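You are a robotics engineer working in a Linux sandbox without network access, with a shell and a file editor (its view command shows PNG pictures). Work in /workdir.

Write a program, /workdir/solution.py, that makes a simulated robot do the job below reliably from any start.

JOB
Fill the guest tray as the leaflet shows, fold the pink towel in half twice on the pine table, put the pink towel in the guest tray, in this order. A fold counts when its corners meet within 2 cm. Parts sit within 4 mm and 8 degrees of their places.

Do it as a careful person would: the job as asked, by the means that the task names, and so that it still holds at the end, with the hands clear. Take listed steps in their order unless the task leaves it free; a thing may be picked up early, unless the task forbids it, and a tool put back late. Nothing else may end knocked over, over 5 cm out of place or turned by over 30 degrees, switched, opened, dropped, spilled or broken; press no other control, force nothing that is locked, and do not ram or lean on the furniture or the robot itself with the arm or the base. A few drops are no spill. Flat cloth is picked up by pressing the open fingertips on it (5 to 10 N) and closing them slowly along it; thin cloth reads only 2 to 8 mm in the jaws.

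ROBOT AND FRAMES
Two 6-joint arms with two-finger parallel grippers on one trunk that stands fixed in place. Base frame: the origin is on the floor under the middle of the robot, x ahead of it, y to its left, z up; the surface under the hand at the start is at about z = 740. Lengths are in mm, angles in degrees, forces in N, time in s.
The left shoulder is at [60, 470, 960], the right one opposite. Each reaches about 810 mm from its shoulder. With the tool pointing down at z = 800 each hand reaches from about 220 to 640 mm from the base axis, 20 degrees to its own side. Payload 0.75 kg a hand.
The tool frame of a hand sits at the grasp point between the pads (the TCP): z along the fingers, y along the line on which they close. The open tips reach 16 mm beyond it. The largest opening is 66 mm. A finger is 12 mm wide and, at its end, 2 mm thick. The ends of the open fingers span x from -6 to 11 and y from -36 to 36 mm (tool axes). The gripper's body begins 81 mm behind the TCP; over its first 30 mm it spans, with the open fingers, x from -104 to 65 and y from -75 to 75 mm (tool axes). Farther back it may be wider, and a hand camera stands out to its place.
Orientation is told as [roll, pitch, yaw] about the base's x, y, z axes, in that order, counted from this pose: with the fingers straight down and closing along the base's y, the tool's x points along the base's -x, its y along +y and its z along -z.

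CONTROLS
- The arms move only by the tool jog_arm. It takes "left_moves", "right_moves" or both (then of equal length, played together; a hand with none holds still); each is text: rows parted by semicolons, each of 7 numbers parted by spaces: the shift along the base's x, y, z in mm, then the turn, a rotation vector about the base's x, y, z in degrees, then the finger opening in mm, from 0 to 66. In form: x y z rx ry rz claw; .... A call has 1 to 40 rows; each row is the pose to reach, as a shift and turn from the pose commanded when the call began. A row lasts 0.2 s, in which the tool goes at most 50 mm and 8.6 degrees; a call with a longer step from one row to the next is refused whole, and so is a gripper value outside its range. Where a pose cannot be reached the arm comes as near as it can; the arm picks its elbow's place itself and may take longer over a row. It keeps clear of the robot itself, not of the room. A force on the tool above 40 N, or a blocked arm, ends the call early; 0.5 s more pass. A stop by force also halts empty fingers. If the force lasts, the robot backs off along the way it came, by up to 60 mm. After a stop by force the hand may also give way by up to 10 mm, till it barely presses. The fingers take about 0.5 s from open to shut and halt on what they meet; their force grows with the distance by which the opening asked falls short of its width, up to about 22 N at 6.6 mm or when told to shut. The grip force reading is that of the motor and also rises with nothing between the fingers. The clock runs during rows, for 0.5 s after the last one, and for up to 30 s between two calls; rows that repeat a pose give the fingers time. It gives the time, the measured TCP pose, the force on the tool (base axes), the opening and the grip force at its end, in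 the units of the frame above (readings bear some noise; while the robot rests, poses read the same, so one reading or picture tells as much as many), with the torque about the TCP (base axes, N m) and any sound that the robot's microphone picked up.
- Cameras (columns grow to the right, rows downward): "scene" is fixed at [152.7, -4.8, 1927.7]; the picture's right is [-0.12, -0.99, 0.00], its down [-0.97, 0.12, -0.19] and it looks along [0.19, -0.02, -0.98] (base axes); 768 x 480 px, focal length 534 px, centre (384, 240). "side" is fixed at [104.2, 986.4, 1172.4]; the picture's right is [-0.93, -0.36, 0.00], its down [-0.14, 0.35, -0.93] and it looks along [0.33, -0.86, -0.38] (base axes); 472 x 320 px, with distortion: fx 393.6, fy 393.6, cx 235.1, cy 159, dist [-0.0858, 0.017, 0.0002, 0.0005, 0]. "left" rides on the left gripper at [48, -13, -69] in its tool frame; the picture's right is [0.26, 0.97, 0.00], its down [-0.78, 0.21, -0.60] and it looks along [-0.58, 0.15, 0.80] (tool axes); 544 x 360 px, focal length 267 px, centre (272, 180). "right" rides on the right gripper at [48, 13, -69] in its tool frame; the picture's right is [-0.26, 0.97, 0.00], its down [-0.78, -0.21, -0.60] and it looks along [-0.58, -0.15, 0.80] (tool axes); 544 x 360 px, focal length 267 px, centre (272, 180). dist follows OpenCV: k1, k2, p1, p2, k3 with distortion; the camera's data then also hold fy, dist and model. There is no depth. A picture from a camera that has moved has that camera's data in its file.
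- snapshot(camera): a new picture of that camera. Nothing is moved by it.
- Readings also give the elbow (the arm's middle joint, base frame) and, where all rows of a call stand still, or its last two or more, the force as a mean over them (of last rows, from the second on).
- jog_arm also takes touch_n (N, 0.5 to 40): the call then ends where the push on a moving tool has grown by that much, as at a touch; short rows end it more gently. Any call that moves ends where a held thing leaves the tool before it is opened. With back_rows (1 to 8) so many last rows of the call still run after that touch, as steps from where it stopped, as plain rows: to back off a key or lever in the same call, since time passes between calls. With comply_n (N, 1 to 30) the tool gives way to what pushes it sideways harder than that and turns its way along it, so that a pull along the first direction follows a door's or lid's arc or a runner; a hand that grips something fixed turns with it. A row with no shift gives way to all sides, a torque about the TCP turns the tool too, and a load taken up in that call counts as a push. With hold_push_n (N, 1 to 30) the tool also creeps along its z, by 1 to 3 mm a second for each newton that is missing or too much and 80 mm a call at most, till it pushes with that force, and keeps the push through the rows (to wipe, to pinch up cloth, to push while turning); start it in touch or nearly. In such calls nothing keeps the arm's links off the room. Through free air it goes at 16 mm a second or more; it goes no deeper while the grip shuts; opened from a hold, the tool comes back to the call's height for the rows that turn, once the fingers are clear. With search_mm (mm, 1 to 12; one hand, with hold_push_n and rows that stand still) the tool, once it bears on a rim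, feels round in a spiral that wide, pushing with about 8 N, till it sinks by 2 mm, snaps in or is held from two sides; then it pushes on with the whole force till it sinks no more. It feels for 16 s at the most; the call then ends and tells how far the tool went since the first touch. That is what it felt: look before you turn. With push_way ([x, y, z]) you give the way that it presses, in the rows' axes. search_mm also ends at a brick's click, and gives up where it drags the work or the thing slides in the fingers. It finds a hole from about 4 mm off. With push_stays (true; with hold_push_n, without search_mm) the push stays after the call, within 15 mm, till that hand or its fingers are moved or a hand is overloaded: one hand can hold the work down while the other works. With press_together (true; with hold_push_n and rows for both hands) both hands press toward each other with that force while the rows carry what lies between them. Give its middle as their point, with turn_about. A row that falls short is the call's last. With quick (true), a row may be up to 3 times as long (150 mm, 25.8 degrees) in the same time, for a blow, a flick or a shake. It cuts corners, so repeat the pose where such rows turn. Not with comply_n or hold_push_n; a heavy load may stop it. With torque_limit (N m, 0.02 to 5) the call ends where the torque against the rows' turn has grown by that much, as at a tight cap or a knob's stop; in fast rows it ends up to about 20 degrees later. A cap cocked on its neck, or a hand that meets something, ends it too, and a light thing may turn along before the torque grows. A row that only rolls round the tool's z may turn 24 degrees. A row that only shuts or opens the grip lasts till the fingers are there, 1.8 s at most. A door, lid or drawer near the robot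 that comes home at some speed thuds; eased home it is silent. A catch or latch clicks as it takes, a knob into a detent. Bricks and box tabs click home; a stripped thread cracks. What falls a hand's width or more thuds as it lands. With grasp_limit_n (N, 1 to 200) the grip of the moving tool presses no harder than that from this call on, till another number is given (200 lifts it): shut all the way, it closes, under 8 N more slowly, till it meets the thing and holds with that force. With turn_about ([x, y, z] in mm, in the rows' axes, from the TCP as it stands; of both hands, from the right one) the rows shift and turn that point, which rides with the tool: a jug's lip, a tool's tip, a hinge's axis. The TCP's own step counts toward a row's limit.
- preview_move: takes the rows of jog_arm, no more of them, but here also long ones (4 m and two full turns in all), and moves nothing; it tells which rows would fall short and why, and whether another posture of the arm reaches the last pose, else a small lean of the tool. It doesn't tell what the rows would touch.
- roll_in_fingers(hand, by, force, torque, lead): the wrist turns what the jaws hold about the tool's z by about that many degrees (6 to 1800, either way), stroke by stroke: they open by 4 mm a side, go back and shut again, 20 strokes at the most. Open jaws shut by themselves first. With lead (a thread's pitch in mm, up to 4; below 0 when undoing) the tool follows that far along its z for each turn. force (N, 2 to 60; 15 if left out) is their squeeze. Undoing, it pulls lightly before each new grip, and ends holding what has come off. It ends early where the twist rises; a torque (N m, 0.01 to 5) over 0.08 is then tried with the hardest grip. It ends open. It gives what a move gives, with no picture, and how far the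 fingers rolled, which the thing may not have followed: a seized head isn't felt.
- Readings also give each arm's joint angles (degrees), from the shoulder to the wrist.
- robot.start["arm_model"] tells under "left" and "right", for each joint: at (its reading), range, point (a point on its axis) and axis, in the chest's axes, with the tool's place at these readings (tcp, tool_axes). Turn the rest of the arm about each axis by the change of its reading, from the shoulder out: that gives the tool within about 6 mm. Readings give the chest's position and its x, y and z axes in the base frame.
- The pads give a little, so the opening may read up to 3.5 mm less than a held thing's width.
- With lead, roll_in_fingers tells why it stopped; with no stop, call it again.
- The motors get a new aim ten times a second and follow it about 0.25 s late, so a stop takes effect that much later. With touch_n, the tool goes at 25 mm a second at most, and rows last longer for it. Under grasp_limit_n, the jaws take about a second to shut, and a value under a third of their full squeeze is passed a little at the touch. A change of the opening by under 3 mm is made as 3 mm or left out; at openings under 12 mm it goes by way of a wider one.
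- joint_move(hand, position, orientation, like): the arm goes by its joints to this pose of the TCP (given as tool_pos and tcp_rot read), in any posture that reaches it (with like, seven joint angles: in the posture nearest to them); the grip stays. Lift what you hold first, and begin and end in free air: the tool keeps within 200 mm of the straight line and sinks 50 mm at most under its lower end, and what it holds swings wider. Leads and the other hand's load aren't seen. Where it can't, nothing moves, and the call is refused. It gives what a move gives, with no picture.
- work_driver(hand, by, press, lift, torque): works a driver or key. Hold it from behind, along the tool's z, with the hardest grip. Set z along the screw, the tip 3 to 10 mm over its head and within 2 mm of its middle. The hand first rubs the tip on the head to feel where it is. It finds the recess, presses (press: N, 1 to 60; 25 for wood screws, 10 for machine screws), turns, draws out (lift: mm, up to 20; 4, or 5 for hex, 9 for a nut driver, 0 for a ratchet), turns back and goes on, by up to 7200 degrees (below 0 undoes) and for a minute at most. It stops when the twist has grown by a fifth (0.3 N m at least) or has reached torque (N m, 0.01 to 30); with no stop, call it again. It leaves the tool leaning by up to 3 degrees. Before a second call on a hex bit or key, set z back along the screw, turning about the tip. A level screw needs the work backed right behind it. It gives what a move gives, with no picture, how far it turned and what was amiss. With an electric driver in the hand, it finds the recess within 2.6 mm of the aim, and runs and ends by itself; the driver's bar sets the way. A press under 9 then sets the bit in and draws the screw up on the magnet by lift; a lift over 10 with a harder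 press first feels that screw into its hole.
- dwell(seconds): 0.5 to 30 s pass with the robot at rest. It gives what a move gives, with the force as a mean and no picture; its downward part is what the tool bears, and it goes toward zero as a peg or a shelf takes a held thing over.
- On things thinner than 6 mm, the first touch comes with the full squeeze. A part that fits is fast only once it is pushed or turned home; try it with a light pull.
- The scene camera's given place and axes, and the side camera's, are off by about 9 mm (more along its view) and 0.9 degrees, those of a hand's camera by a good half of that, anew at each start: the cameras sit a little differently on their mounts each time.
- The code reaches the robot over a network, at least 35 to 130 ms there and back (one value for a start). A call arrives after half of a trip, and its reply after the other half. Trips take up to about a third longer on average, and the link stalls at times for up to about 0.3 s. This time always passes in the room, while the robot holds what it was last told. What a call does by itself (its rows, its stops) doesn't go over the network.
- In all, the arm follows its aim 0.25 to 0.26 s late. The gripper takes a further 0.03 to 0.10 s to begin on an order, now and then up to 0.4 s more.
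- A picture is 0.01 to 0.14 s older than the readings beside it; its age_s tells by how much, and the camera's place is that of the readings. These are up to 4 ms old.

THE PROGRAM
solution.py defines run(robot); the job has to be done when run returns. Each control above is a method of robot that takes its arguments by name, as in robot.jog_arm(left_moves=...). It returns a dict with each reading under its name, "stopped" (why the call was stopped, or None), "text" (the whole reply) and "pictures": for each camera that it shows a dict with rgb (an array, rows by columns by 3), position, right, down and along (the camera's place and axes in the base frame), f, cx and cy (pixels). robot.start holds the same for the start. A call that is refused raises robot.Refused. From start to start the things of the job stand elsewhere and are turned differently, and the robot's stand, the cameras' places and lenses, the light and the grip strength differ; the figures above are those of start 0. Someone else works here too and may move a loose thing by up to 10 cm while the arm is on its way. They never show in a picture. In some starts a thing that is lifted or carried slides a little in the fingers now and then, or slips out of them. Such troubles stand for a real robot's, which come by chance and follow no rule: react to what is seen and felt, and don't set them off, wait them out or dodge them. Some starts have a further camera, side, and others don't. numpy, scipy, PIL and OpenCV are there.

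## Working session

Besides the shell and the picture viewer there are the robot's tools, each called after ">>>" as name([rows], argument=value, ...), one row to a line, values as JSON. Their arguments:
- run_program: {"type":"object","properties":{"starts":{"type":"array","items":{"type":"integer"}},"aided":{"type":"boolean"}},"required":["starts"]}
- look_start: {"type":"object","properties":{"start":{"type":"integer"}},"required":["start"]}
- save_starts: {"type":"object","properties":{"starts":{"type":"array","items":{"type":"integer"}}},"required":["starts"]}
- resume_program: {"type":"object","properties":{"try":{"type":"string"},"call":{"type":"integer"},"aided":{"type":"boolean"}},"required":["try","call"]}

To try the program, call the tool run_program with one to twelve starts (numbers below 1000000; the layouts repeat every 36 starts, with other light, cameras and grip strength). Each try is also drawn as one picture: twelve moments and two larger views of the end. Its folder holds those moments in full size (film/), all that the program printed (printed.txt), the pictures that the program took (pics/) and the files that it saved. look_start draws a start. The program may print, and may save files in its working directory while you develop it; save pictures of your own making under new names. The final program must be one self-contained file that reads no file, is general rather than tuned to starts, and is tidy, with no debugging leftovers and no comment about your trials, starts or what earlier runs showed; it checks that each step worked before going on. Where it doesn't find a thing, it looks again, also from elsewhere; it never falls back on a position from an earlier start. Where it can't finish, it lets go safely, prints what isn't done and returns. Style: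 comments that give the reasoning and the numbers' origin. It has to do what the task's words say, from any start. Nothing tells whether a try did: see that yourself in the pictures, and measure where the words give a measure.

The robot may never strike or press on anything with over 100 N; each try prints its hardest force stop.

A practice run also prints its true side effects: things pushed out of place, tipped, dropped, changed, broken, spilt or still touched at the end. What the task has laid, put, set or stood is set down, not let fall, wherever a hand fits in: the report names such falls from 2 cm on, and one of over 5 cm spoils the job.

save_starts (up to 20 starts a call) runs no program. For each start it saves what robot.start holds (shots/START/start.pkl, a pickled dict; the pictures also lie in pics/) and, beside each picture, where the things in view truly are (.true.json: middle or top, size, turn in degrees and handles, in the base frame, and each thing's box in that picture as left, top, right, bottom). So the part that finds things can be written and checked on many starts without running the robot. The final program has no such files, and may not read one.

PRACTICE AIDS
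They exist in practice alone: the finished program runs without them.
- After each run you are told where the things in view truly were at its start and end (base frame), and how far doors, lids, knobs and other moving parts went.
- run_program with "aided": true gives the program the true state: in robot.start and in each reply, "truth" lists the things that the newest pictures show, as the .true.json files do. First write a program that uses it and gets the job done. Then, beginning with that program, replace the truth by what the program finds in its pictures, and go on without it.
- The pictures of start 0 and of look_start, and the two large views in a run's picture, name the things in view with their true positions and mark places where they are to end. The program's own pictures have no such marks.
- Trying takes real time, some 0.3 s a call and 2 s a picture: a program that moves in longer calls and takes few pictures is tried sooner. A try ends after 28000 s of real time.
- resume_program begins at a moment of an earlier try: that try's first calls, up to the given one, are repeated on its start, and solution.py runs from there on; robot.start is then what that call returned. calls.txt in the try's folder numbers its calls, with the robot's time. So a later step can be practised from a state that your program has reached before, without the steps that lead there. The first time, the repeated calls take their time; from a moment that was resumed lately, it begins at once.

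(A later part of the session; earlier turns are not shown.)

```bash
cd /workdir; sed -n 225,275p src/70_towel.py; ls src; wc -l src/*; cat src/50_parts.py
```

```text
        axes = tool_axes(hand.bearing(spot), 30)
        self.rig.move({hand: [over(spot, axes, height) for height in (max(tips(hand)[2] - TABLE_Z, 50), 50)]}, 28, free=False)
        self.rig.grip({hand: 40}, 2)
        self.rig.move({hand: [raised(hand.pose(), 70)]}, 20)

    def string_out(self):
        """Let the towel hang from the left hand, and lay it down as a rope along y."""
        left = self.rig.left
        top, end = np.array([STRING_X, HANG_Y, TABLE_Z + DIAGONAL + 35]), np.array([STRING_X, STRING_END, TABLE_Z + 25])
        hanging, upright = tool_axes(left.bearing(top), 20), tool_axes(0)
        self.haul({left: [raised(left.pose(), 150), (top, hanging)]}, 35)
        self.rig.robot.dwell(seconds=1)
        self.haul({left: [(top - 25 * UP, hanging), (top + 330 * LEFT - 400 * UP, upright), (end, upright)]})

    def take_diagonal(self, shape):
        """Get two opposite corners into the hands. Returns how much cloth is between them."""
        left, right = self.rig.hands
        # After a failed round it lies along y. Taken by its ends again, it would keep the same tangle.
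        first = 180 + (35, -20, 0, 20, -35)[self.rounds % 5] if self.rounds else 125
        if self.on_tray(shape) or not self.take_tip(left, shape, first + np.arange(0, 360, 30)):
            self.fetch(shape)
            raise Failed("the towel had to be fetched")
        for _ in range(4):
            self.string_out()
            shape = Shape(self.world.look("scene"))
            length = norm((shape.tip(-LEFT)[0] - tips(left))[:2])
            show(self.table,'strung %.0f'%length)
            if length > DIAGONAL - TIP_DEPTH - 25:
                if not self.take_tip(right, shape, [-90]):
                    break
                return length - TIP_DEPTH
            self.release({left: LEFT})
            if not self.take_tip(left, shape, [-90]):
                break
        raise Failed("no two opposite corners of the towel were found")

    def pair(self, axes, x, height, span):
        """A pose for each hand, so far apart along y, over the towel's place."""
        middle = self.home[1] + LENGTH / 2
        return {hand: over(np.array([x, middle + hand.side * span / 2, 0]), axes[hand], height) for hand in self.rig.hands}

    def haul_pair(self, axes, *legs):
        poses = [self.pair(axes, *leg) for leg in legs]
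        self.haul({hand: [pose[hand] for pose in poses] for hand in self.rig.hands})

    def swing_pair(self, axes, *rows):
        poses = [self.pair(axes, *row) for row in rows]
        self.rig.play({hand: [pose[hand] for pose in poses] for hand in self.rig.hands}, False, quick=True)
        self.check(*self.rig.hands)

    def lay_out(self, axes, span, *legs):
10_motion.py
20_shapes.py
30_vision.py
40_table.py
50_parts.py
60_cloth.py
70_towel.py
80_run.py
   353 src/10_motion.py
    74 src/20_shapes.py
   497 src/30_vision.py
   171 src/40_table.py
   409 src/50_parts.py
   138 src/60_cloth.py
   554 src/70_towel.py
    23 src/80_run.py
  2219 total


# --------------------------------------------------------------------------
# Filling the tray
# --------------------------------------------------------------------------

# The leaflet's order. For each part: its width in the jaws, and the height at
# which the pads take it, so that the tips stay over the rim of its seat.
PARTS = {"soap dish": (56, 17.5), "guest soap": (40, 20), "tumbler": (56, 62),
         "guest shampoo": (30, 48), "guest lotion": (30, 48)}
OBLONG = ("soap dish", "guest soap")
PAD = np.array([2.5, 0.0, 10.0])         # the middle of the pads' ends, in tool axes
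DISH_FLOOR, DISH_WALL = 4.0, 3.2
# Spreads, in tool axes, of a thing just gripped and of one that may have slid or swung.
GRIPPED, SLID = (1, 0.7, 0.7, 0.7, 1, 1.5), (6, 1, 8, 2, 12, 3)
NUDGED = (1.5, 1.5, 0, 0, 0, 0.5)        # in base axes, of a thing that may have been touched


class Grasp:
    """A way to take a thing: the tool's pose in the thing's frame."""

    def __init__(self, cost, point, axes, width, opening):
        self.cost, self.point, self.width, self.opening = cost, np.array(point, float), width, opening
        self.local = (self.point - axes @ PAD, axes)

    def tool(self, pose):
        return compose(pose, self.local)


class Filler:
    """Brings the parts to their seats. Only the right hand reaches the tray,
    so the left one sets a part down between the arms for it."""

    def __init__(self, table):
        self.table, self.rig, self.world = table, table.rig, table.world
        self.gripped = 0.0                   # the opening at which the last thing was taken
        self.spurned = []                    # the hand's headings at which this part would not go in
        self.done = set()                    # the parts that have been seen in their seats

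    def seat(self, thing):
        """The thing that this one sits in, its pose there, and the seat's depth."""
        if thing.name == "guest soap":
            dish = self.table.things["soap dish"]
            return dish, compose(dish.pose(), (DISH_FLOOR * UP, np.eye(3))), 20 - DISH_FLOOR
        tray = self.table.tray
        return tray, compose(tray.pose(), (np.array([*POCKETS[thing.name][0], POCKET_Z]), np.eye(3))), BOARD_Z - POCKET_Z

    def is_seated(self, thing):
        """Judged at its top, which is what the pictures show and which tells a lean too."""
        if thing.name == "guest soap" and self.table.things["soap dish"].local is None:
            return False
        p, axes = relative(self.seat(thing)[1], thing.pose())
        off = p + thing.solid[:, 2].max() * (axes[:, 2] - UP)
        askew = abs(wrap(heading(axes[:, 0]), 180)) if thing.name in OBLONG else 0
        lean = np.degrees(np.arccos(min(1, axes[2, 2])))
        # A round thing has 1.5 mm of play in its pocket; on the rim, its top would be 8 mm off or more.
        # Once a part has passed, only a gross change counts, as the scene camera errs by 3 mm.
        slack = 2 if thing in self.done else 1
        return max(norm(off[:2]), abs(off[2])) < slack * (3.2 if thing.name in OBLONG else 5) and max(askew, lean) < slack * 6

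    def grasps(self, thing, final):
        """The ways to take a thing. For the seat they must be neat; for a
        handover an oblong thing may be taken askew, and the dish by a wall."""
        width, height = PARTS[thing.name]
        turns, tilts = range(0, 360, 180 if thing.name in OBLONG else 15), range(-16, 25 if final else 49, 8)
        if thing.name == "guest soap" and norm(thing.place - self.seat(thing)[1][0]) < 15:
            height, tilts = 24.5, (0,)       # in the dish, only its top can be had
        if not thing.upright:
            # The jaws close level across it, and the tool leans one way to take it and the other way to stand it up.
            up = heading(thing.pose()[1][2])
            for side, tilt, along, out, opening in itertools.product((-1, 1), range(10, 81, 10), (0, 15), (0, 4), (OPEN, width + 12)):
                axes = tool_axes(up + 90 + 90 * side, side * tilt)
                point = (height - along) * UP + out * thing.pose()[1][2]
                if not final:
                    yield Grasp(0.3 * abs(tilt - 45) + along + 3 * out + 0.3 * (OPEN - opening), point, axes, width, min(opening, OPEN))
            return
        ways = [(0, turn, [0, 0, height], width, min(OPEN, width + 26)) for turn in turns]
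        if not final and thing.name == "guest soap" and len(tilts) > 1:
            ways = [(abs(askew), turn + askew, [0, 0, 14], width, OPEN) for turn in turns for askew in range(-30, 31, 10)]
        if not final and thing.name == "soap dish":
            for turn, askew, side in itertools.product(range(0, 360, 90), range(-30, 31, 15), (-1, 1)):
                wall = toward(turn + 90) * side * (np.array([42.5, 28, 0]) - DISH_WALL / 2)
                ways.append((40 + abs(askew), turn + askew, wall + 16 * UP, DISH_WALL, 28))
        for (cost, turn, point, width, opening), tilt in itertools.product(ways, tilts):
            yield Grasp(cost + 0.5 * abs(tilt - 3), point, tool_axes(turn, tilt), width, opening)

    def strain(self, hand, pose, opening, heights):
        """The cost of a tool pose: a twisted wrist, a stretched arm and things
        close by all count. It is infinite where the pose cannot be had."""
        if not (hand.can_reach(*pose) and hand.can_reach(*raised(pose, 50))):
            return np.inf
        q, points = hand.joints(*pose), gripper_points(hand, opening)
        blocked = [self.table.clearance(points, pose, level) < 3 for level in heights]
        if blocked[0]:
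            return np.inf
        return 0.08 * abs(q[5]) + 0.1 * abs(q[3]) + 1.5 * max(0, 55 - q[2]) + 15 * sum(blocked)

    def surroundings(self, thing, seated):
        """Height maps with wider and wider margins. At its seat the fingers
        go in beside the walls, for which the heights in PARTS allow."""
        without = [thing, self.table.tray, self.seat(thing)[0]] if seated else [thing]
        # The towel gives way round a thing that has fallen onto it.
        heap = 0 if thing.dropped and self.world.heap[cells(thing.place)] else HEAP_HEIGHT
        return [self.table.heights(without, margin, heap) for margin in (4, 8, 16, 28)]

    def turns(self, thing, pose):
        """The poses that are as good as this one."""
        return [(pose[0], pose[1] @ rot_z(turn)) for turn in range(0, 360, 180 if thing.name in OBLONG else 15)]

    def transfer(self, hand, thing, start, here, targets, there, final):
        """The cheapest way for a hand to take a thing from the pose `start`
        to one of the (cost, pose) targets: its cost, the grasp and the target."""
        best, onward = (np.inf, None, None), {}
        costs = [(grasp.cost + self.strain(hand, grasp.tool(start), grasp.opening, here), grasp)
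                 for grasp in self.grasps(thing, final)]
        for cost, grasp in sorted(costs, key=lambda pair: pair[0]):
            if cost + min([np.inf] + [more for more, _ in targets]) >= best[0]:
                break
            # How a round thing is put down depends on the tool's lean alone.
            key = grasp if thing.name in OBLONG else round(grasp.local[1][2, 0], 2)
            if key not in onward:
                onward[key] = min(((more + self.strain(hand, grasp.tool(pose), grasp.width + 10, there), pose)
                                   for more, target in targets for pose in self.turns(thing, target)), key=lambda pair: pair[0])
            if cost + onward[key][0] < best[0]:
                best = (cost + onward[key][0], grasp, onward[key][1])
        return best

    def plan(self, thing):
        """The next move for this thing: the hand, what it takes, its grasp, and
        where it sets that down, which is None for the seat."""
        left, right = self.rig.hands
        seat = self.seat(thing)[1]
        at_seat, around = self.surroundings(thing, True), self.surroundings(thing, False)
        here = at_seat if norm(thing.place - seat[0]) < 15 and thing.upright else around
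        cost, grasp, _ = self.transfer(right, thing, thing.pose(), here, [(0, seat)], at_seat, True)
        if cost < 90:
            return right, thing, grasp, None
        plans = [(cost, right, grasp, None)]
        spots = [(place, rot_z(right.bearing(place) + turn)) for place in self.free_spots(thing, (left, right), 45)
                 for turn in ((-40, 0, 40) if thing.name in OBLONG else (0,))]
        spots = [(self.transfer(right, thing, spot, around, [(20, seat)], at_seat, True)[0], spot) for spot in spots]
        plans += [(cost, hand, grasp, spot) for hand in (left, right)
                  for cost, grasp, spot in [self.transfer(hand, thing, thing.pose(), here, spots, around, False)]]
        cost, hand, grasp, spot = min(plans, key=lambda plan: plan[0])
        if cost < np.inf:
            return hand, thing, grasp, spot
        # Another part is in the way: the nearest one is moved to where there is room.
        loose = [other for other in map(self.table.things.get, PARTS)
                 if other is not thing and other.local is not None and not self.is_seated(other)]
        for other in sorted(loose, key=lambda other: norm(other.place - thing.place)):
            around = self.surroundings(other, False)
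            for hand in (left, right):
                spots = [(0, (place, rot_z(other.yaw))) for place in self.free_spots(other, (hand,), 110, 0.1)]
                cost, grasp, spot = self.transfer(hand, other, other.pose(), around, spots, around, False)
                if cost < np.inf and norm(other.place - thing.place) < 220:
                    return hand, other, grasp, spot
        raise Failed("no way was found to take it to the tray")

    def free_spots(self, thing, hands, wanted, nearby=0.0):
        """Some places on the bare table that these hands reach, if possible with
        so much room. `nearby` is the cost of each millimetre from the thing."""
        table = self.table
        room = CELL * ndimage.distance_transform_edt(table.top & (table.heights([thing], 0) == TABLE_Z))
        room -= np.linalg.norm(thing.solid[:, :2], axis=1).max()
        cost = np.where(room < 8, np.inf, 2 * np.maximum(wanted - room, 0))
        cost += nearby * np.linalg.norm(GROUND - thing.place, axis=-1)
        for hand in hands:
            # The upright tool reaches 570 mm, a leaning one 690.
            away = np.linalg.norm(GROUND[..., :2] - hand.shoulder[:2], axis=-1)
            cost += np.where((away > 690) | (away < 260), np.inf, np.maximum(away - 530, 0))
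        spots = []
        while len(spots) < 5 and cost.min() < np.inf:
            spots.append(GROUND[np.unravel_index(cost.argmin(), cost.shape)])
            cost[np.linalg.norm(GROUND - spots[-1], axis=-1) < 40] = np.inf
        return spots

    def glance(self, hand, thing=None):
        """Look with this hand and fit all that stands about, but for `thing`."""
        view = self.world.look(hand.name)
        fitted = [other for other in self.table.things.values()
                  if other is not thing and other.local is not None and not other.holder
                  and self.world.fit(view, other, least=0.12 if other is self.table.tray else 0.35)]
        return view, fitted

    def pick(self, hand, thing, grasp):
        """Close in on the thing, looking twice on the way, and lift it."""
        rig, world = self.rig, self.world
        planned = thing.pose()
        pose = grasp.tool(planned)
        over = thing.corners()[:, 2].max() - (pose[0] + pose[1] @ PAD)[2] + 16
        self.table.travel({hand: (pose[0] + (over + 10) * UP - 45 * pose[1][:, 2], pose[1], grasp.opening)})
        for height in (over, 0):
            view, _ = self.glance(hand, thing)
            if not self.table.follow(view, thing, thing.place):
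                raise Failed("the %s is not where it was" % thing.name)
            if norm(thing.place - planned[0]) > 25 or thing.pose()[1][:, 2] @ planned[1][:, 2] < 0.9:
                raise Failed("the %s has been moved" % thing.name)
            if self.is_seated(thing):
                self.done.add(thing)
                raise Failed("the %s looks seated from close by, but not from afar" % thing.name)
            pose = grasp.tool(thing.pose())
            if height == 0:
                rig.settle(hand, raised(pose, over), max(1.5, (grasp.opening - grasp.width) / 5))
            rig.move({hand: [raised(pose, height)]}, 18)
        rig.settle(hand, pose, 1.5, 2)
        rig.expect({hand: pose})
        # Gently up to the thing, then with the full force.
        rig.play({hand: [(*hand.pose(), opening) for opening in (*np.linspace(hand.opening, grasp.width - 2, 4)[1:], 0)]}, False)
        thing.handled = True
        if not max(1.5, grasp.width - 4.5) < hand.width < 1.3 * grasp.width + 3:
            world.loosen([thing], NUDGED)
            raise Failed("the fingers missed the %s" % thing.name)
        # The jaws have centred it between them and, unless they stay wide, squared it to them.
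        p, axes = relative(hand.pose(), thing.pose())
        taken = p + axes @ grasp.point
        if thing.name in OBLONG and hand.width < grasp.width + 1.5:
            axes = rot_vec(wrap(heading(axes.T @ [0, 1, 0]), 90) * axes[:, 2]) @ axes
        thing.local, thing.holder = (taken * [1, 0, 1] - axes @ grasp.point, axes), hand
        world.doubt(thing, GRIPPED)
        self.gripped = hand.width
        rig.move({hand: [raised(hand.pose(), 15 if thing.upright else 40)]}, 8)
        self.check_hold(world.look(hand.name), thing)

    def check_hold(self, view, thing):
        """Make sure that the thing is still held, and fit it; a slide is allowed
        for only if it does not fit as it was."""
        hand, world = thing.holder, self.world
        if self.rig.stopped or hand.width < max(1.5, self.gripped - 6):
            raise Failed("the %s has slipped" % thing.name)
        first, cov = thing.local, world.cov.copy()
        for spread in (None, SLID):
            if spread:
                world.doubt(thing, spread)
            if world.fit(view, thing, 0.7):
                log('   hold',hand.width,relative(first,thing.local)[0],turn_between(first[1],thing.local[1]))
                return
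        # Reflections can spoil part of the outline, and a wall grip hides most of it.
        world.cov = cov
        world.fit(view, thing, 0.4)
        log('   hold unseen',hand.width)

    def carrying(self, thing, target):
        """The tool pose that brings the held thing to the target pose."""
        return compose(target, inverse(thing.local))

    def carry(self, hand, thing, goal):
        """Travel with a load in stages of 45 mm, feeling the grip after each: a
        bottle that has slid down to its cap would drag the tray along."""
        last = hand.pose()
        for corner in self.table.route(hand, goal, 13, self.table.heights(margin=16)) + [goal]:
            stages = rows_needed(last, corner, 45, 40)
            for k in range(1, stages + 1):
                if norm(corner[0] - last[0]) + norm(turn_between(last[1], corner[1])) > 2:
                    self.rig.move({hand: [blend(last, corner, k / stages)]}, 24)
                if self.rig.stopped or hand.width < max(1.5, self.gripped - 6):
                    raise Failed("the %s has slipped" % thing.name)
            last = corner
        self.rig.expect({hand: goal})

    def let_go(self, hand, thing, opening, fall=0.0):
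        """Open where the thing stands, rise clear of it, and see it stand."""
        thing.local, thing.holder, held = (thing.place - fall * UP, rot_z(thing.yaw)), None, hand.width
        thing.dropped = False
        for _ in range(4):
            self.rig.grip({hand: min(OPEN, held + opening)}, relax=not fall)
            if hand.width > held + 2.5:
                break
            # The tips have wedged in the seat and would lift it: try 3 mm higher.
            self.rig.grip({hand: 0})
            self.rig.move({hand: [raised(hand.pose(), 3)]})
        rise = thing.corners()[:, 2].max() - hand.place[2] + TIP
        self.rig.move({hand: [raised(hand.pose(), max(rise, 0) + 25)]}, 12)
        z, spread = self.world.footing(thing.place)
        if z == TABLE_Z:
            thing.local = (at_height(thing.place, z), thing.local[1])
        self.world.doubt(thing, np.minimum(spread, (4, 4, 2, 2, 2, 4)))
        self.table.follow(self.glance(hand, thing)[0], thing, thing.place)

    def set_down(self, hand, thing, spot):
        self.carry(hand, thing, raised(self.carrying(thing, spot), 15))
        self.check_hold(self.glance(hand)[0], thing)
        self.rig.move({hand: [raised(self.carrying(thing, spot), height) for height in (6, -3)]}, 6, free=False)
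        self.let_go(hand, thing, 24)

    def insert(self, hand, thing):
        """Steer the thing over its seat by the hand's camera, which shows both, and lower it in."""
        rig, world, tray = self.rig, self.world, self.table.tray
        _, seat, depth = self.seat(thing)
        heights = self.surroundings(thing, True)
        # A shadow beside the tray can pass for its edge, so a new attempt is made with a new view.
        turn = np.argmin([self.strain(hand, pose, hand.width + 10, heights)
                          + sum(20 for old in self.spurned if abs(wrap(heading(pose[1][:, 1]) - old)) < 40)
                          for pose in (self.carrying(thing, pose) for pose in self.turns(thing, seat))])
        inside = [tray] + [other for other in map(self.table.things.get, PARTS) if other.local is not None and self.is_seated(other)]

        def over(height, aside=0):
            p, axes = self.turns(thing, self.seat(thing)[1])[turn]
            return self.carrying(thing, (p + aside + height * UP, axes))

        def look():
            view, fitted = self.glance(hand)
            self.check_hold(view, thing)
            return fitted

        self.carry(hand, thing, over(max(depth + 14, 32)))
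        if not set(inside) & set(look()):
            view = world.look("scene")
            if not any(world.fit(view, other) for other in inside):
                raise Failed("the tray is not where it was")
        for aside in [np.zeros(3)] * 3 + [1.6 * toward(angle) for angle in (180, 0, 60, 240, 120, 300)]:
            if not hand.can_reach(*over(0)) and norm(turn_between(over(0)[1], hand.axes)) > 4:
                break    # it has swung in the jaws
            rig.approach(hand, over(depth + 3, aside))
            look()
            if rig.settle(hand, over(depth + 3, aside), 0.9) > 1.6:
                continue
            log('   above',relative(self.seat(thing)[1],thing.pose())[0])
            # Fingers that open below the seat's rim wedge in it, so the thing may have to fall a few millimetres.
            tips = -(thing.local[1].T @ (thing.local[0] - TIP * UP))[2]
            fall = max(0.0, depth + (5.5 if thing.name == "guest soap" else 2) - tips)
            # A first short way in tells whether it stands on the rim, before much force builds up.
            height = hand.place[2]
            rig.move({hand: [over(depth - 4, aside)]}, 2.5, free=False)
            log('   first',height-hand.place[2])
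            if height - hand.place[2] > 4.2:
                rig.move({hand: [over(fall if fall > 2 else fall - 2.5, aside)]}, 3, free=fall > 2)
            world.loosen(inside, NUDGED)
            for other in inside[1:]:
                world.loosen([other], 0.2 * np.array(NUDGED))
            look()
            log('   down',relative(self.seat(thing)[1],thing.pose())[0],fall)
            off = thing.place - self.seat(thing)[1][0]
            if norm(off[:2]) < 3 and off[2] < fall + (2.3 if thing.name == "soap dish" else 3.3):
                self.let_go(hand, thing, 5 if thing.name == "guest soap" else 7, fall)
                log('   released',relative(self.seat(thing)[1],thing.pose())[0])
                self.spurned = []
                return
        self.spurned.append(heading(hand.axes[:, 1]))
        raise Failed("the %s does not go into its seat" % thing.name)

    def put_aside(self, hand, thing):
        """Stand a held thing on the bare table, right below it if there is room."""
        if hand.width < self.gripped - 6:
            # Only a bottle's cap is that much narrower; its middle is 72 mm up.
            p, axes = thing.local
            thing.local = (p + axes[:, 2] * (axes[:, 2] @ (PAD - p) - 72), axes)
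            self.gripped = hand.width
        heights = self.surroundings(thing, False)
        places = [at_height(thing.place, TABLE_Z)] + self.free_spots(thing, (hand,), 30, 0.5)
        spots = [(self.strain(hand, self.carrying(thing, pose), hand.width + 24, heights) + 0.5 * norm(place - thing.place), pose)
                 for place in places for pose in self.turns(thing, (place, rot_z(thing.yaw)))
                 if self.table.clearance(thing.solid, raised(pose, 1), heights[1]) > 0 and self.table.top[cells(place)]]
        self.set_down(hand, thing, min(spots, key=lambda spot: spot[0])[1])

    def recover(self):
        """After a mishap: put down what is still held, and open."""
        for thing in self.table.things.values():
            hand = thing.holder
            if hand and hand.width > 1.5 and not self.rig.stopped:
                try:
                    self.put_aside(hand, thing)
                except (Failed, ValueError) as failure:
                    log('FAILED aside',failure)
            if thing.holder:
                thing.dropped = True
                z, spread = self.world.footing(thing.place, True)
                if hand.width > 1.5 and thing.upright and not self.rig.stopped:
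                    self.rig.move({hand: [raised(hand.pose(), z - thing.place[2])]}, 6, free=False)
                thing.local, thing.holder = (at_height(thing.place, z), rot_z(thing.yaw)), None
                self.world.doubt(thing, spread)
        for hand in self.rig.hands:
            if hand.opening == 0:
                self.rig.grip({hand: min(OPEN, hand.width + 12)})

    def bring(self, thing, seen):
        """Move a thing one step nearer to its seat."""
        if not (seen and thing.upright):
            self.table.search(thing)
            if self.is_seated(thing):
                self.done.add(thing)
                return
        hand, taken, grasp, spot = self.plan(thing)
        log('PLAN',taken.name,hand.name,'tilt %.0f'%np.degrees(np.arccos(-grasp.local[1][2,2])),'w',grasp.width,'spot',spot and spot[0],'' if taken.upright else 'LYING')
        self.pick(hand, taken, grasp)
        if spot:
            self.set_down(hand, taken, spot)
        else:
            self.insert(hand, thing)

    def fill(self):
        """Work on the first part that is not in its seat, until all are."""
        parts, trouble, tries = list(map(self.table.things.get, PARTS)), "it keeps being moved", []
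        while True:
            view = self.table.overview()
            seen = [thing for thing in self.table.things.values() if self.table.follow(view, thing)]
            loose = [thing for thing in parts if thing.local is None or not self.is_seated(thing)
                     or thing not in seen and thing not in self.done]
            self.done = set(parts) - set(loose)
            if not loose:
                return
            tries.append(loose[0])
            if tries.count(loose[0]) > 12:
                raise Failed("the %s is not in its place: %s" % (loose[0].name, trouble))
            try:
                self.bring(loose[0], loose[0] in seen)
            except Failed as failure:
                trouble = str(failure)
                log('FAILED',trouble)
                self.recover()
```

```bash
cd /workdir; cat src/40_*.py; cat dev/hooks.py dev/show.py dev/sc7.py dev/main.py dev/exp31.py
```

```text
# --------------------------------------------------------------------------
# The table: what stands on it, and how the hands get about above it
# --------------------------------------------------------------------------

CELL = 4.0
CORNER = np.array([120.0, -800.0])       # of the map, whose rows run along x
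GROUND = np.stack(np.meshgrid(CORNER[0] + CELL * np.arange(200), CORNER[1] + CELL * np.arange(400), [TABLE_Z],
                              indexing="ij"), -1)[:, :, 0]
HEAP_HEIGHT, LEAFLET_HEIGHT = 65.0, 270.0


def cells(points):
    """The map's (row, column) under each point."""
    return tuple(np.clip(((points[..., :2] - CORNER) / CELL).round().astype(int), 0, np.array(GROUND.shape[:2]) - 1).T)


def hull_mask(rows, columns):
    mask = np.zeros(GROUND.shape[:2], np.uint8)
    return cv2.fillConvexPoly(mask, cv2.convexHull(np.stack([columns, rows], 1).astype(np.int32)), 1) > 0


def gripper_points(hand, width):
    """Points all over the gripper, in tool axes: the fingers, the underside
    of the body as the robot's description gives it, and the camera."""
    fingers = [finger_section(side, width, back) for side in (-1, 1) for back in (0, 8, 16, 25, 35, 50, 65, 80, 97)]
    body = [[x, y, -81] for x in np.linspace(-104, 65, 12) for y in np.linspace(-75, 75, 11) if abs(y) < 35 or abs(x) < 45]
    camera = np.array(list(itertools.product((-16, 0, 16), repeat=3))) + [54, -14 * hand.side, -74]
    return np.vstack(fingers + [body, camera, ring(-120, 55)[::2], ring(-160, 50)[::2]])


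class Table:
    """Keeps a map of heights and moves the hands clear of it."""

    def __init__(self, robot):
        self.rig = Rig(robot)
        self.world = World(self.rig)
        self.things = self.world.things
        self.tray = self.things["guest tray"]
        self.top = self.towel = self.leaflet = np.zeros(GROUND.shape[:2], bool)

    def heights(self, without=(), margin=8.0, heap=HEAP_HEIGHT):
        """The height of what is in the way at each cell, widened by a margin."""
        heights = np.maximum(self.towel * heap, self.leaflet * LEAFLET_HEIGHT)
        for thing in self.things.values():
            if thing.local is not None and thing not in without and not thing.holder:
                own = hull_mask(*cells(thing.corners())) * (thing.corners()[:, 2].max() - TABLE_Z)
                for middle, half in (BOARD, TOWEL_BAY) if thing is self.tray else ():
                    own[hull_mask(*cells((ring(0, *half, 1) + middle) @ thing.local[1].T + thing.place))] = middle[2]
                heights = np.maximum(heights, own)
        size = 2 * int(margin / CELL) + 1
        return TABLE_Z + cv2.dilate(heights, cv2.getStructuringElement(cv2.MORPH_ELLIPSE, (size, size)))

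    def bulk(self, hand):
        """The gripper and what it holds, as points in tool axes."""
        held = [thing.solid @ thing.local[1].T + thing.local[0] for thing in self.things.values() if thing.holder is hand]
        return np.vstack([gripper_points(hand, hand.width)] + held)

    @staticmethod
    def clearance(points, pose, heights):
        points = points @ pose[1].T + pose[0]
        return (points[:, 2] - heights[cells(points)]).min()

    def route(self, hand, goal, clear, heights):
        """Three poses on one level that lead to over the goal. The level is as
        low as is safe, and a load goes round tall things, so that it falls least if it slips."""
        points, start = self.bulk(hand), hand.pose()
        half = hand.between(start, goal, 0.5)

        def through(via):
            poses = [blend(a, b, t) for a, b in ((start, via), (via, goal)) for t in np.linspace(0, 1, 25)]
            level = max(pose[0][2] + clear - self.clearance(points, pose, heights) for pose in poses)
            poses = [raised(pose, max(0, level - pose[0][2])) for pose in poses]
            awkward = sum(not hand.can_pass(*pose) for pose in poses[2:-2:3])
            return level + 0.1 * (norm(via[0] - start[0]) + norm(goal[0] - via[0])) + 1000 * awkward, [poses[0], poses[25], poses[-1]]

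        routes = [through(half)]
        if routes[0][0] > 1500 or any(thing.holder is hand for thing in self.things.values()):
            spots = GROUND[::10, ::10][ndimage.binary_erosion(self.top, iterations=8)[::10, ::10]] + (half[0][2] - TABLE_Z) * UP
            routes += [through((spot, half[1])) for spot in spots
                       if norm(spot - half[0]) < 0.6 * norm(goal[0] - start[0]) and hand.can_reach(spot, half[1])]
        return min(routes, key=lambda route: route[0])[1]

    def travel(self, goals, clear=15.0, step=40.0):
        """Bring each hand to its pose: straight up, across, and straight down."""
        heights = self.heights(margin=16)
        self.rig.move({hand: self.route(hand, goal, clear, heights) + [goal] for hand, goal in goals.items()}, step)
        self.rig.expect(goals)

    def park(self, *hands):
        """Beside the shoulders, where the arms hide nothing from the scene camera."""
        goals = {hand: (np.array([230, 630 * hand.side, 1020.0]), tool_axes(20 * hand.side))
                 for hand in hands or self.rig.hands}
        away = {hand: goal for hand, goal in goals.items() if norm(hand.place - goal[0]) > 40}
        if away:
            heights = self.heights(margin=16)
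            self.rig.move({hand: self.route(hand, goal, 40, heights) + [goal] for hand, goal in away.items()}, 48)
        for hand, goal in goals.items():
            if not hand.in_step or norm(hand.place - goal[0]) > 40 or abs(hand.q[3]) > 90:
                self.rig.jump(hand, *goal)

    def overview(self):
        """Park, and map the table from the scene camera. Returns the view."""
        self.park()
        view = self.world.look("scene")
        uv = view.project(GROUND)
        wood, pink, white = ((sample(view.likeness(colour), uv) > 0.5) & view.within(uv, 0) for colour in ("wood", "pink", "white"))
        self.top = hull_mask(*np.nonzero(blobs(ndimage.binary_opening(wood, iterations=3))[0]))
        self.towel = np.any(blobs(ndimage.binary_opening(pink, iterations=2), 100) + [np.zeros_like(pink)], axis=0)
        self.world.heap = hull_mask(*np.nonzero(self.towel)) if self.towel.any() else self.towel
        # The leaflet is the one white thing on the table of over 100 square centimetres.
        sheets = blobs(ndimage.binary_opening(white & ndimage.binary_erosion(self.top, iterations=3)), 10000 / CELL ** 2)
        self.leaflet = hull_mask(*np.nonzero(sheets[0])) if sheets else np.zeros_like(white)
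        return view

    def look_pose(self, hand, target, tool, distance):
        """A pose with these tool axes from which the target shows just beyond the fingertips."""
        eye, axes = self.world.cameras[hand.name].local
        return target - tool @ (eye + distance * axes @ unit([0, -0.3, 1])), tool

    def follow(self, view, thing, near=None):
        """Fit a thing where it was, or else find it where it has got to. To the
        scene camera a bottle is 14 px wide, so its colour in the old place will do."""
        if thing.local is not None and (self.world.fit(view, thing) or not view.hand and view.shows(thing)):
            return True
        return self.world.find(view, thing, near)

    def tour(self, first=None):
        """Views of the hands' cameras from all over the table, beginning at a place."""
        spots = [np.array([x, y, TABLE_Z]) for y in range(-500, 501, 250) for x in (400, 640)]
        if first is not None:
            spots = [first] + sorted(spots, key=lambda spot: norm(spot - first))
        for spot in spots:
            hand = self.rig.left if spot[1] > 0 else self.rig.right
            self.park(*(other for other in self.rig.hands if other is not hand))
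            self.travel({hand: self.look_pose(hand, spot, tool_axes(hand.bearing(spot), 10), 340)}, 50)
            yield self.world.look(hand.name)

    def search(self, thing):
        if not any(self.follow(view, thing) for view in self.tour(thing.local and thing.place)):
            raise Failed("the %s is not to be seen" % thing.name)

    def survey(self):
        """Find the things, then let each hand look at them from several sides,
        which tells the filter the arm's errors."""
        rig, world = self.rig, self.world
        for hand in rig.hands:
            rig.jump(hand, at_height(hand.place, max(hand.place[2], 1020)), hand.axes)
        view = self.overview()
        for thing in self.things.values():
            world.find(view, thing)
        for thing in (self.tray, self.things["tumbler"]):
            if thing.local is None:
                self.search(thing)
        parts = [thing.place for thing in self.things.values() if thing is not self.tray and thing.local is not None]
        targets = {rig.left: np.mean(parts, axis=0), rig.right: self.tray.place}
        with_fingers = set()
        for turn, tilt, distance in ((0, 0, 360), (55, 12, 340), (10, -18, 300), (-55, 10, 340), (-10, 32, 330)):
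            poses = {hand: self.look_pose(hand, target, tool_axes(hand.bearing(target) + turn * hand.side, tilt), distance)
                     for hand, target in targets.items()}
            self.travel(poses, 50)
            for hand in rig.hands:
                view = world.look(hand.name)
                if hand not in with_fingers and world.find_fingers(view):
                    with_fingers.add(hand)
                for thing in self.things.values():
                    if thing.local is not None:
                        world.fit(view, thing, least=0.35)
        if len(with_fingers) < 2:
            raise Failed("a hand's camera does not show its fingers")

# ---- dev hooks
import pickle, time, traceback, os
np.set_printoptions(linewidth=200,suppress=True,precision=1)
_log=open(os.environ.get('LOGFILE','log.txt'),'w')
def log(*a): print(*a,file=_log,flush=True)
def truth(r,name='pink towel'):
    for t in r.get('truth',[]):
        if t['name']==name and 'top' not in t: return t
class _Rec(list):
    f=None
    def append(s,e):
        if 'LOGFILE' not in os.environ:
            s.f=s.f or open('log.pkl','wb'); pickle.dump(e,s.f); s.f.flush()
        list.append(s,None)
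REC=_Rec(); TRUTH={}; CALLS=[]
class Recorder:
    def __init__(s,robot): s.r=robot; s.start=robot.start; s.Refused=robot.Refused; CALLS.append(('start',{},robot.start))
    def __getattr__(s,n):
        def f(**k):
            r=getattr(s.r,n)(**k); CALLS.append((n,k,{a:b for a,b in r.items() if a!='pictures'}))
            for t in r.get('truth') or []:
                if 'top' not in t: TRUTH[t['name']]=t
            if r.get('stopped'): log('STOP',r['stopped'])
            return r
        return f
def _rec_look(self,name):
    r=self.rig.robot.snapshot(camera=name); h=self.cameras[name].holder
    REC.append(dict(cam=name,pic=r['pictures'][name],q=h and h.q.copy(),width=h and h.width,truth=r.get('truth'),time=getattr(self.rig,'time',0)))
    log('LOOK',len(REC)-1,name,'t=%.1f'%getattr(self.rig,'time',0),'call',len(CALLS)-1)
    return self.take_in(name,r['pictures'][name])
World.look=_rec_look
def err(t):
    T=TRUTH.get(t.name)
    if T is None or t.local is None: return ''
    p,A=t.pose(); c=p+A[:,2]*t.solid[:,2].max()/2
    return 'err %s%s tilt %.1f/%s'%(c-T['centre'],' yaw %.1f'%wrap(t.yaw-T['yaw']-90,180) if 'soap' in t.name or 'tray' in t.name else '',np.degrees(np.arccos(min(1,A[2,2]))),T.get('tilt'))
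_fit=World.fit; ONFIT=[]
def _log_fit(self,view,thing,*a,**k):
    self.last=None; ok=_fit(self,view,thing,*a,**k); L=self.last
    if L: log('   fit',thing.name,ok,'%d/%d/%d chi %.1f sd %.2f'%(L['good'].sum(),L['shown'].sum(),len(L['good']),L['chi'],L['misfit'][L['good']].std() if L['good'].any() else 9),err(thing) if ok else '')
    for f in ONFIT: f(self,view,thing,ok,L)
    return ok
World.fit=_log_fit
def guarded(main):
    def run(robot):
        try: main(Recorder(robot))
        except Failed as e: print('FAILED',e); log('FAILED',e)
        except SystemError: pass
        except Exception as e: log(traceback.format_exc()); print('CRASH',repr(e)[:200])
        finally:
            if 'LOGFILE' not in os.environ: pickle.dump(CALLS,open('calls.pkl','wb'))
    return run
# checkpoints for resume_program
class _P(pickle.Pickler):
    def persistent_id(s,o):
        if isinstance(o,Recorder): return ('robot','')
        if isinstance(o,type) and globals().get(o.__name__) is o and o.__module__==Table.__module__: return ('class',o.__name__)
class _U(pickle.Unpickler):
    def persistent_load(s,p): return s.robot if p[0]=='robot' else globals()[p[1]]
BASE=[0]
def checkpoint(name,obj):
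    n=BASE[0]+len(CALLS)-1; log('CHECKPOINT',name,'call',n,'t',obj.rig.time)
    if 'LOGFILE' not in os.environ:
        with open('ck_%s.pkl'%name,'wb') as f: _P(f).dump((n,obj))
def restore(robot,path):
    u=_U(open(path,'rb')); u.robot=robot; n,obj=u.load(); BASE[0]=n; return obj
def film(T,*cams):
    for c in cams:
        if c=='side' and not getattr(T,'side',True): continue
        try: r=T.rig.robot.snapshot(camera=c)
        except T.rig.robot.Refused: T.side=False; continue
        h=T.world.cameras[c].holder if c!='side' else None
        REC.append(dict(cam=c,pic=r['pictures'][c],q=h and h.q.copy(),width=h and h.width,truth=r.get('truth'),time=T.rig.time))
    t=TRUTH.get('pink towel'); L,R=T.rig.hands
    log('FILM',len(REC)-1,'t%.0f'%T.rig.time,t and (np.int32(t['own_corners']).tolist(),t['lies_open']),'L',L.place.round(),L.width,'R',R.place.round(),R.width)
    return t and np.array(t['own_corners'])
def corners_(): return np.array(TRUTH['pink towel']['own_corners']) if 'pink towel' in TRUTH else None
def cerr(corner):
    c=corners_()
    if c is None: return ''
    d=corner.place-c; d=d[np.linalg.norm(d[:,:2],axis=1)<35]
    return 'err %s'%np.int32(d.round()).tolist()
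def show(T,n):
    if 'pink towel' in TRUTH and not n.startswith(('STEP','strung','tri')): film(T,'scene')
    c=corners_(); t=''
    if c is not None:
        D=np.linalg.norm((c[:,None]-c)[...,:2],axis=2); o=np.argsort(c[:,2]+1e3*(c[:,1]>c[:,1].min()+120)); c=c[o]
        t='open %.2f '%TRUTH['pink towel']['lies_open']
        if D.max()<70: t+='stack %s %s max %.0f'%(np.int32(c[0]).tolist(),np.int32(c[1:]-c[0]).tolist(),D.max())
        elif np.sort(D,1)[:,1].max()<60: t+='pairs %s %s'%(np.int32(c[1]-c[0]).tolist(),np.int32(c[3]-c[2]).tolist())
        else: t+=str(np.int32(c).tolist())
    log(n,'t%.0f'%T.rig.time,t,[h.width for h in T.rig.hands])
i_=lambda v:np.int32(np.round(v)).tolist()
ORDER=[]
def stack(fresh=False):
    c=corners_()
    if c is None: return ''
    if fresh or not ORDER: ORDER[:]=np.argsort(c[:,2])
    c=c[ORDER]; return '%s %s max %.0f'%(i_(c[0]-[0,0,740]),i_(c[1:]-c[0]),np.linalg.norm((c[:,None]-c)[...,:2],axis=2).max())
def spread_(): c=corners_(); return np.linalg.norm((c[:,None]-c)[...,:2],axis=2).max()
def rim(edge,inward):
    c=corners_()
    return 99 if c is None else (c[c[:,2].argmin()]-edge)@inward-3
def stage(F,name,cam='scene'):
    if corners_() is not None: film(F.table,cam)
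    log('  '+name,F.rig.right.width,'SHORT'*F.rig.short,stack())
def missed(): return corners_() is not None and corners_()[:,2].min()<762
def endlook(F,p,inward):
    if corners_() is None: return
    T=F.table; H=F.rig.right
    T.travel({H:(*T.look_pose(H,p+15*(inward+np.cross(inward,UP)),tool_axes(heading(inward)-35,10),170),OPEN)},20); stage(F,'end','right')
BASE_=(list(PAGE_PUSH),list(PAGE_TURN),list(PAGE_BACK),page_held)
def setvar(tilt=35,mid=28,push=9,aside=55,h=34,lean=10):
    global PAGE_PUSH,PAGE_TURN,PAGE_BACK,ASIDE
    PAGE_PUSH=[(e+(push-9)*max(e,0)/9,*m) for e,*m in BASE_[0]]
    def mod(r,first): 
        e,z,w,l,t,y=r; return (e+(push-9)*first,z*h/34,w,l+(lean-10)*min(1,(24-l)/14),t*tilt/35,y)
    PAGE_TURN=[mod(r,max(0,1-k/3)) for k,r in enumerate(BASE_[1])]; PAGE_BACK=[mod(r,0) for r in BASE_[2]]
    page_held.__defaults__=(mid,); ASIDE=aside
_stow=Folder.stow; CYCLES=8
def _cycles(F,corner):
    rng=np.random.default_rng(int(os.getcwd().split('start')[-1])+1000*int(os.getcwd().split('/')[-1][:3])); stack(True)
    for n in range(CYCLES):
        v={k:o[rng.integers(2)] for k,o in FACTORS.items()}; setvar(**v); log('TRIAL',v,stack())
        try:
            F.take_packet(corner); edge=F.home+[ASIDE,12,1]
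            F.haul({F.rig.right:[page_held(edge+[0,-60,0],toward(20),0,228)]},22)
            F.lay_packet(edge,LEFT); endlook(F,F.home+12*UP,LEFT)
        except Failed as e:
            log('  FAILED',e)
            with contextlib.suppress(Failed): F.recover()
        corner=Shape(F.table.overview()).corners(24)[0]; log('  after',stack())
        if corner is None or spread_()>32: break
    setvar(); log('REAL',stack())
    if corner is None: raise RuntimeError('spoilt')
    for n in range(3):
        try: _stow(F,corner); break
        except Failed as e:
            log('  FAILED',e)
            with contextlib.suppress(Failed): F.recover()
            corner=Shape(F.table.overview()).corners(24)[0]
            if corner is None: break
    F.table.overview()
    show(F.table,'DONE'); raise SystemError
FACTORS=dict(tilt=(32,44),mid=(12,30),push=(7,12),aside=(48,62),h=(29,36))
Folder.stow=_cycles
LIMIT=1250
_step=Folder.step
def _lim(self,shape):
    if self.rig.time>LIMIT and self.folds==0 and shape.area<0.7*LENGTH*WIDTH: raise RuntimeError('time')
    _step(self,shape)
Folder.step=_lim
@guarded
def run(robot):
    T=Table(robot); T.side='side' in robot.start['pictures']
    T.survey(); F=Filler(T); F.fill(); checkpoint('filled',T); log('FILLED',T.rig.time)
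    Folder(T).work(); show(T,'DONE'); F.fill(); print('done',T.rig.time)
CYCLES=1
@guarded
def run(robot):
    F=restore(robot,'/workdir/runs/047_start29/ck_packet.pkl'); T=F.table; T.side=False
    F.stow(Shape(F.table.overview()).corners(24)[0])
```

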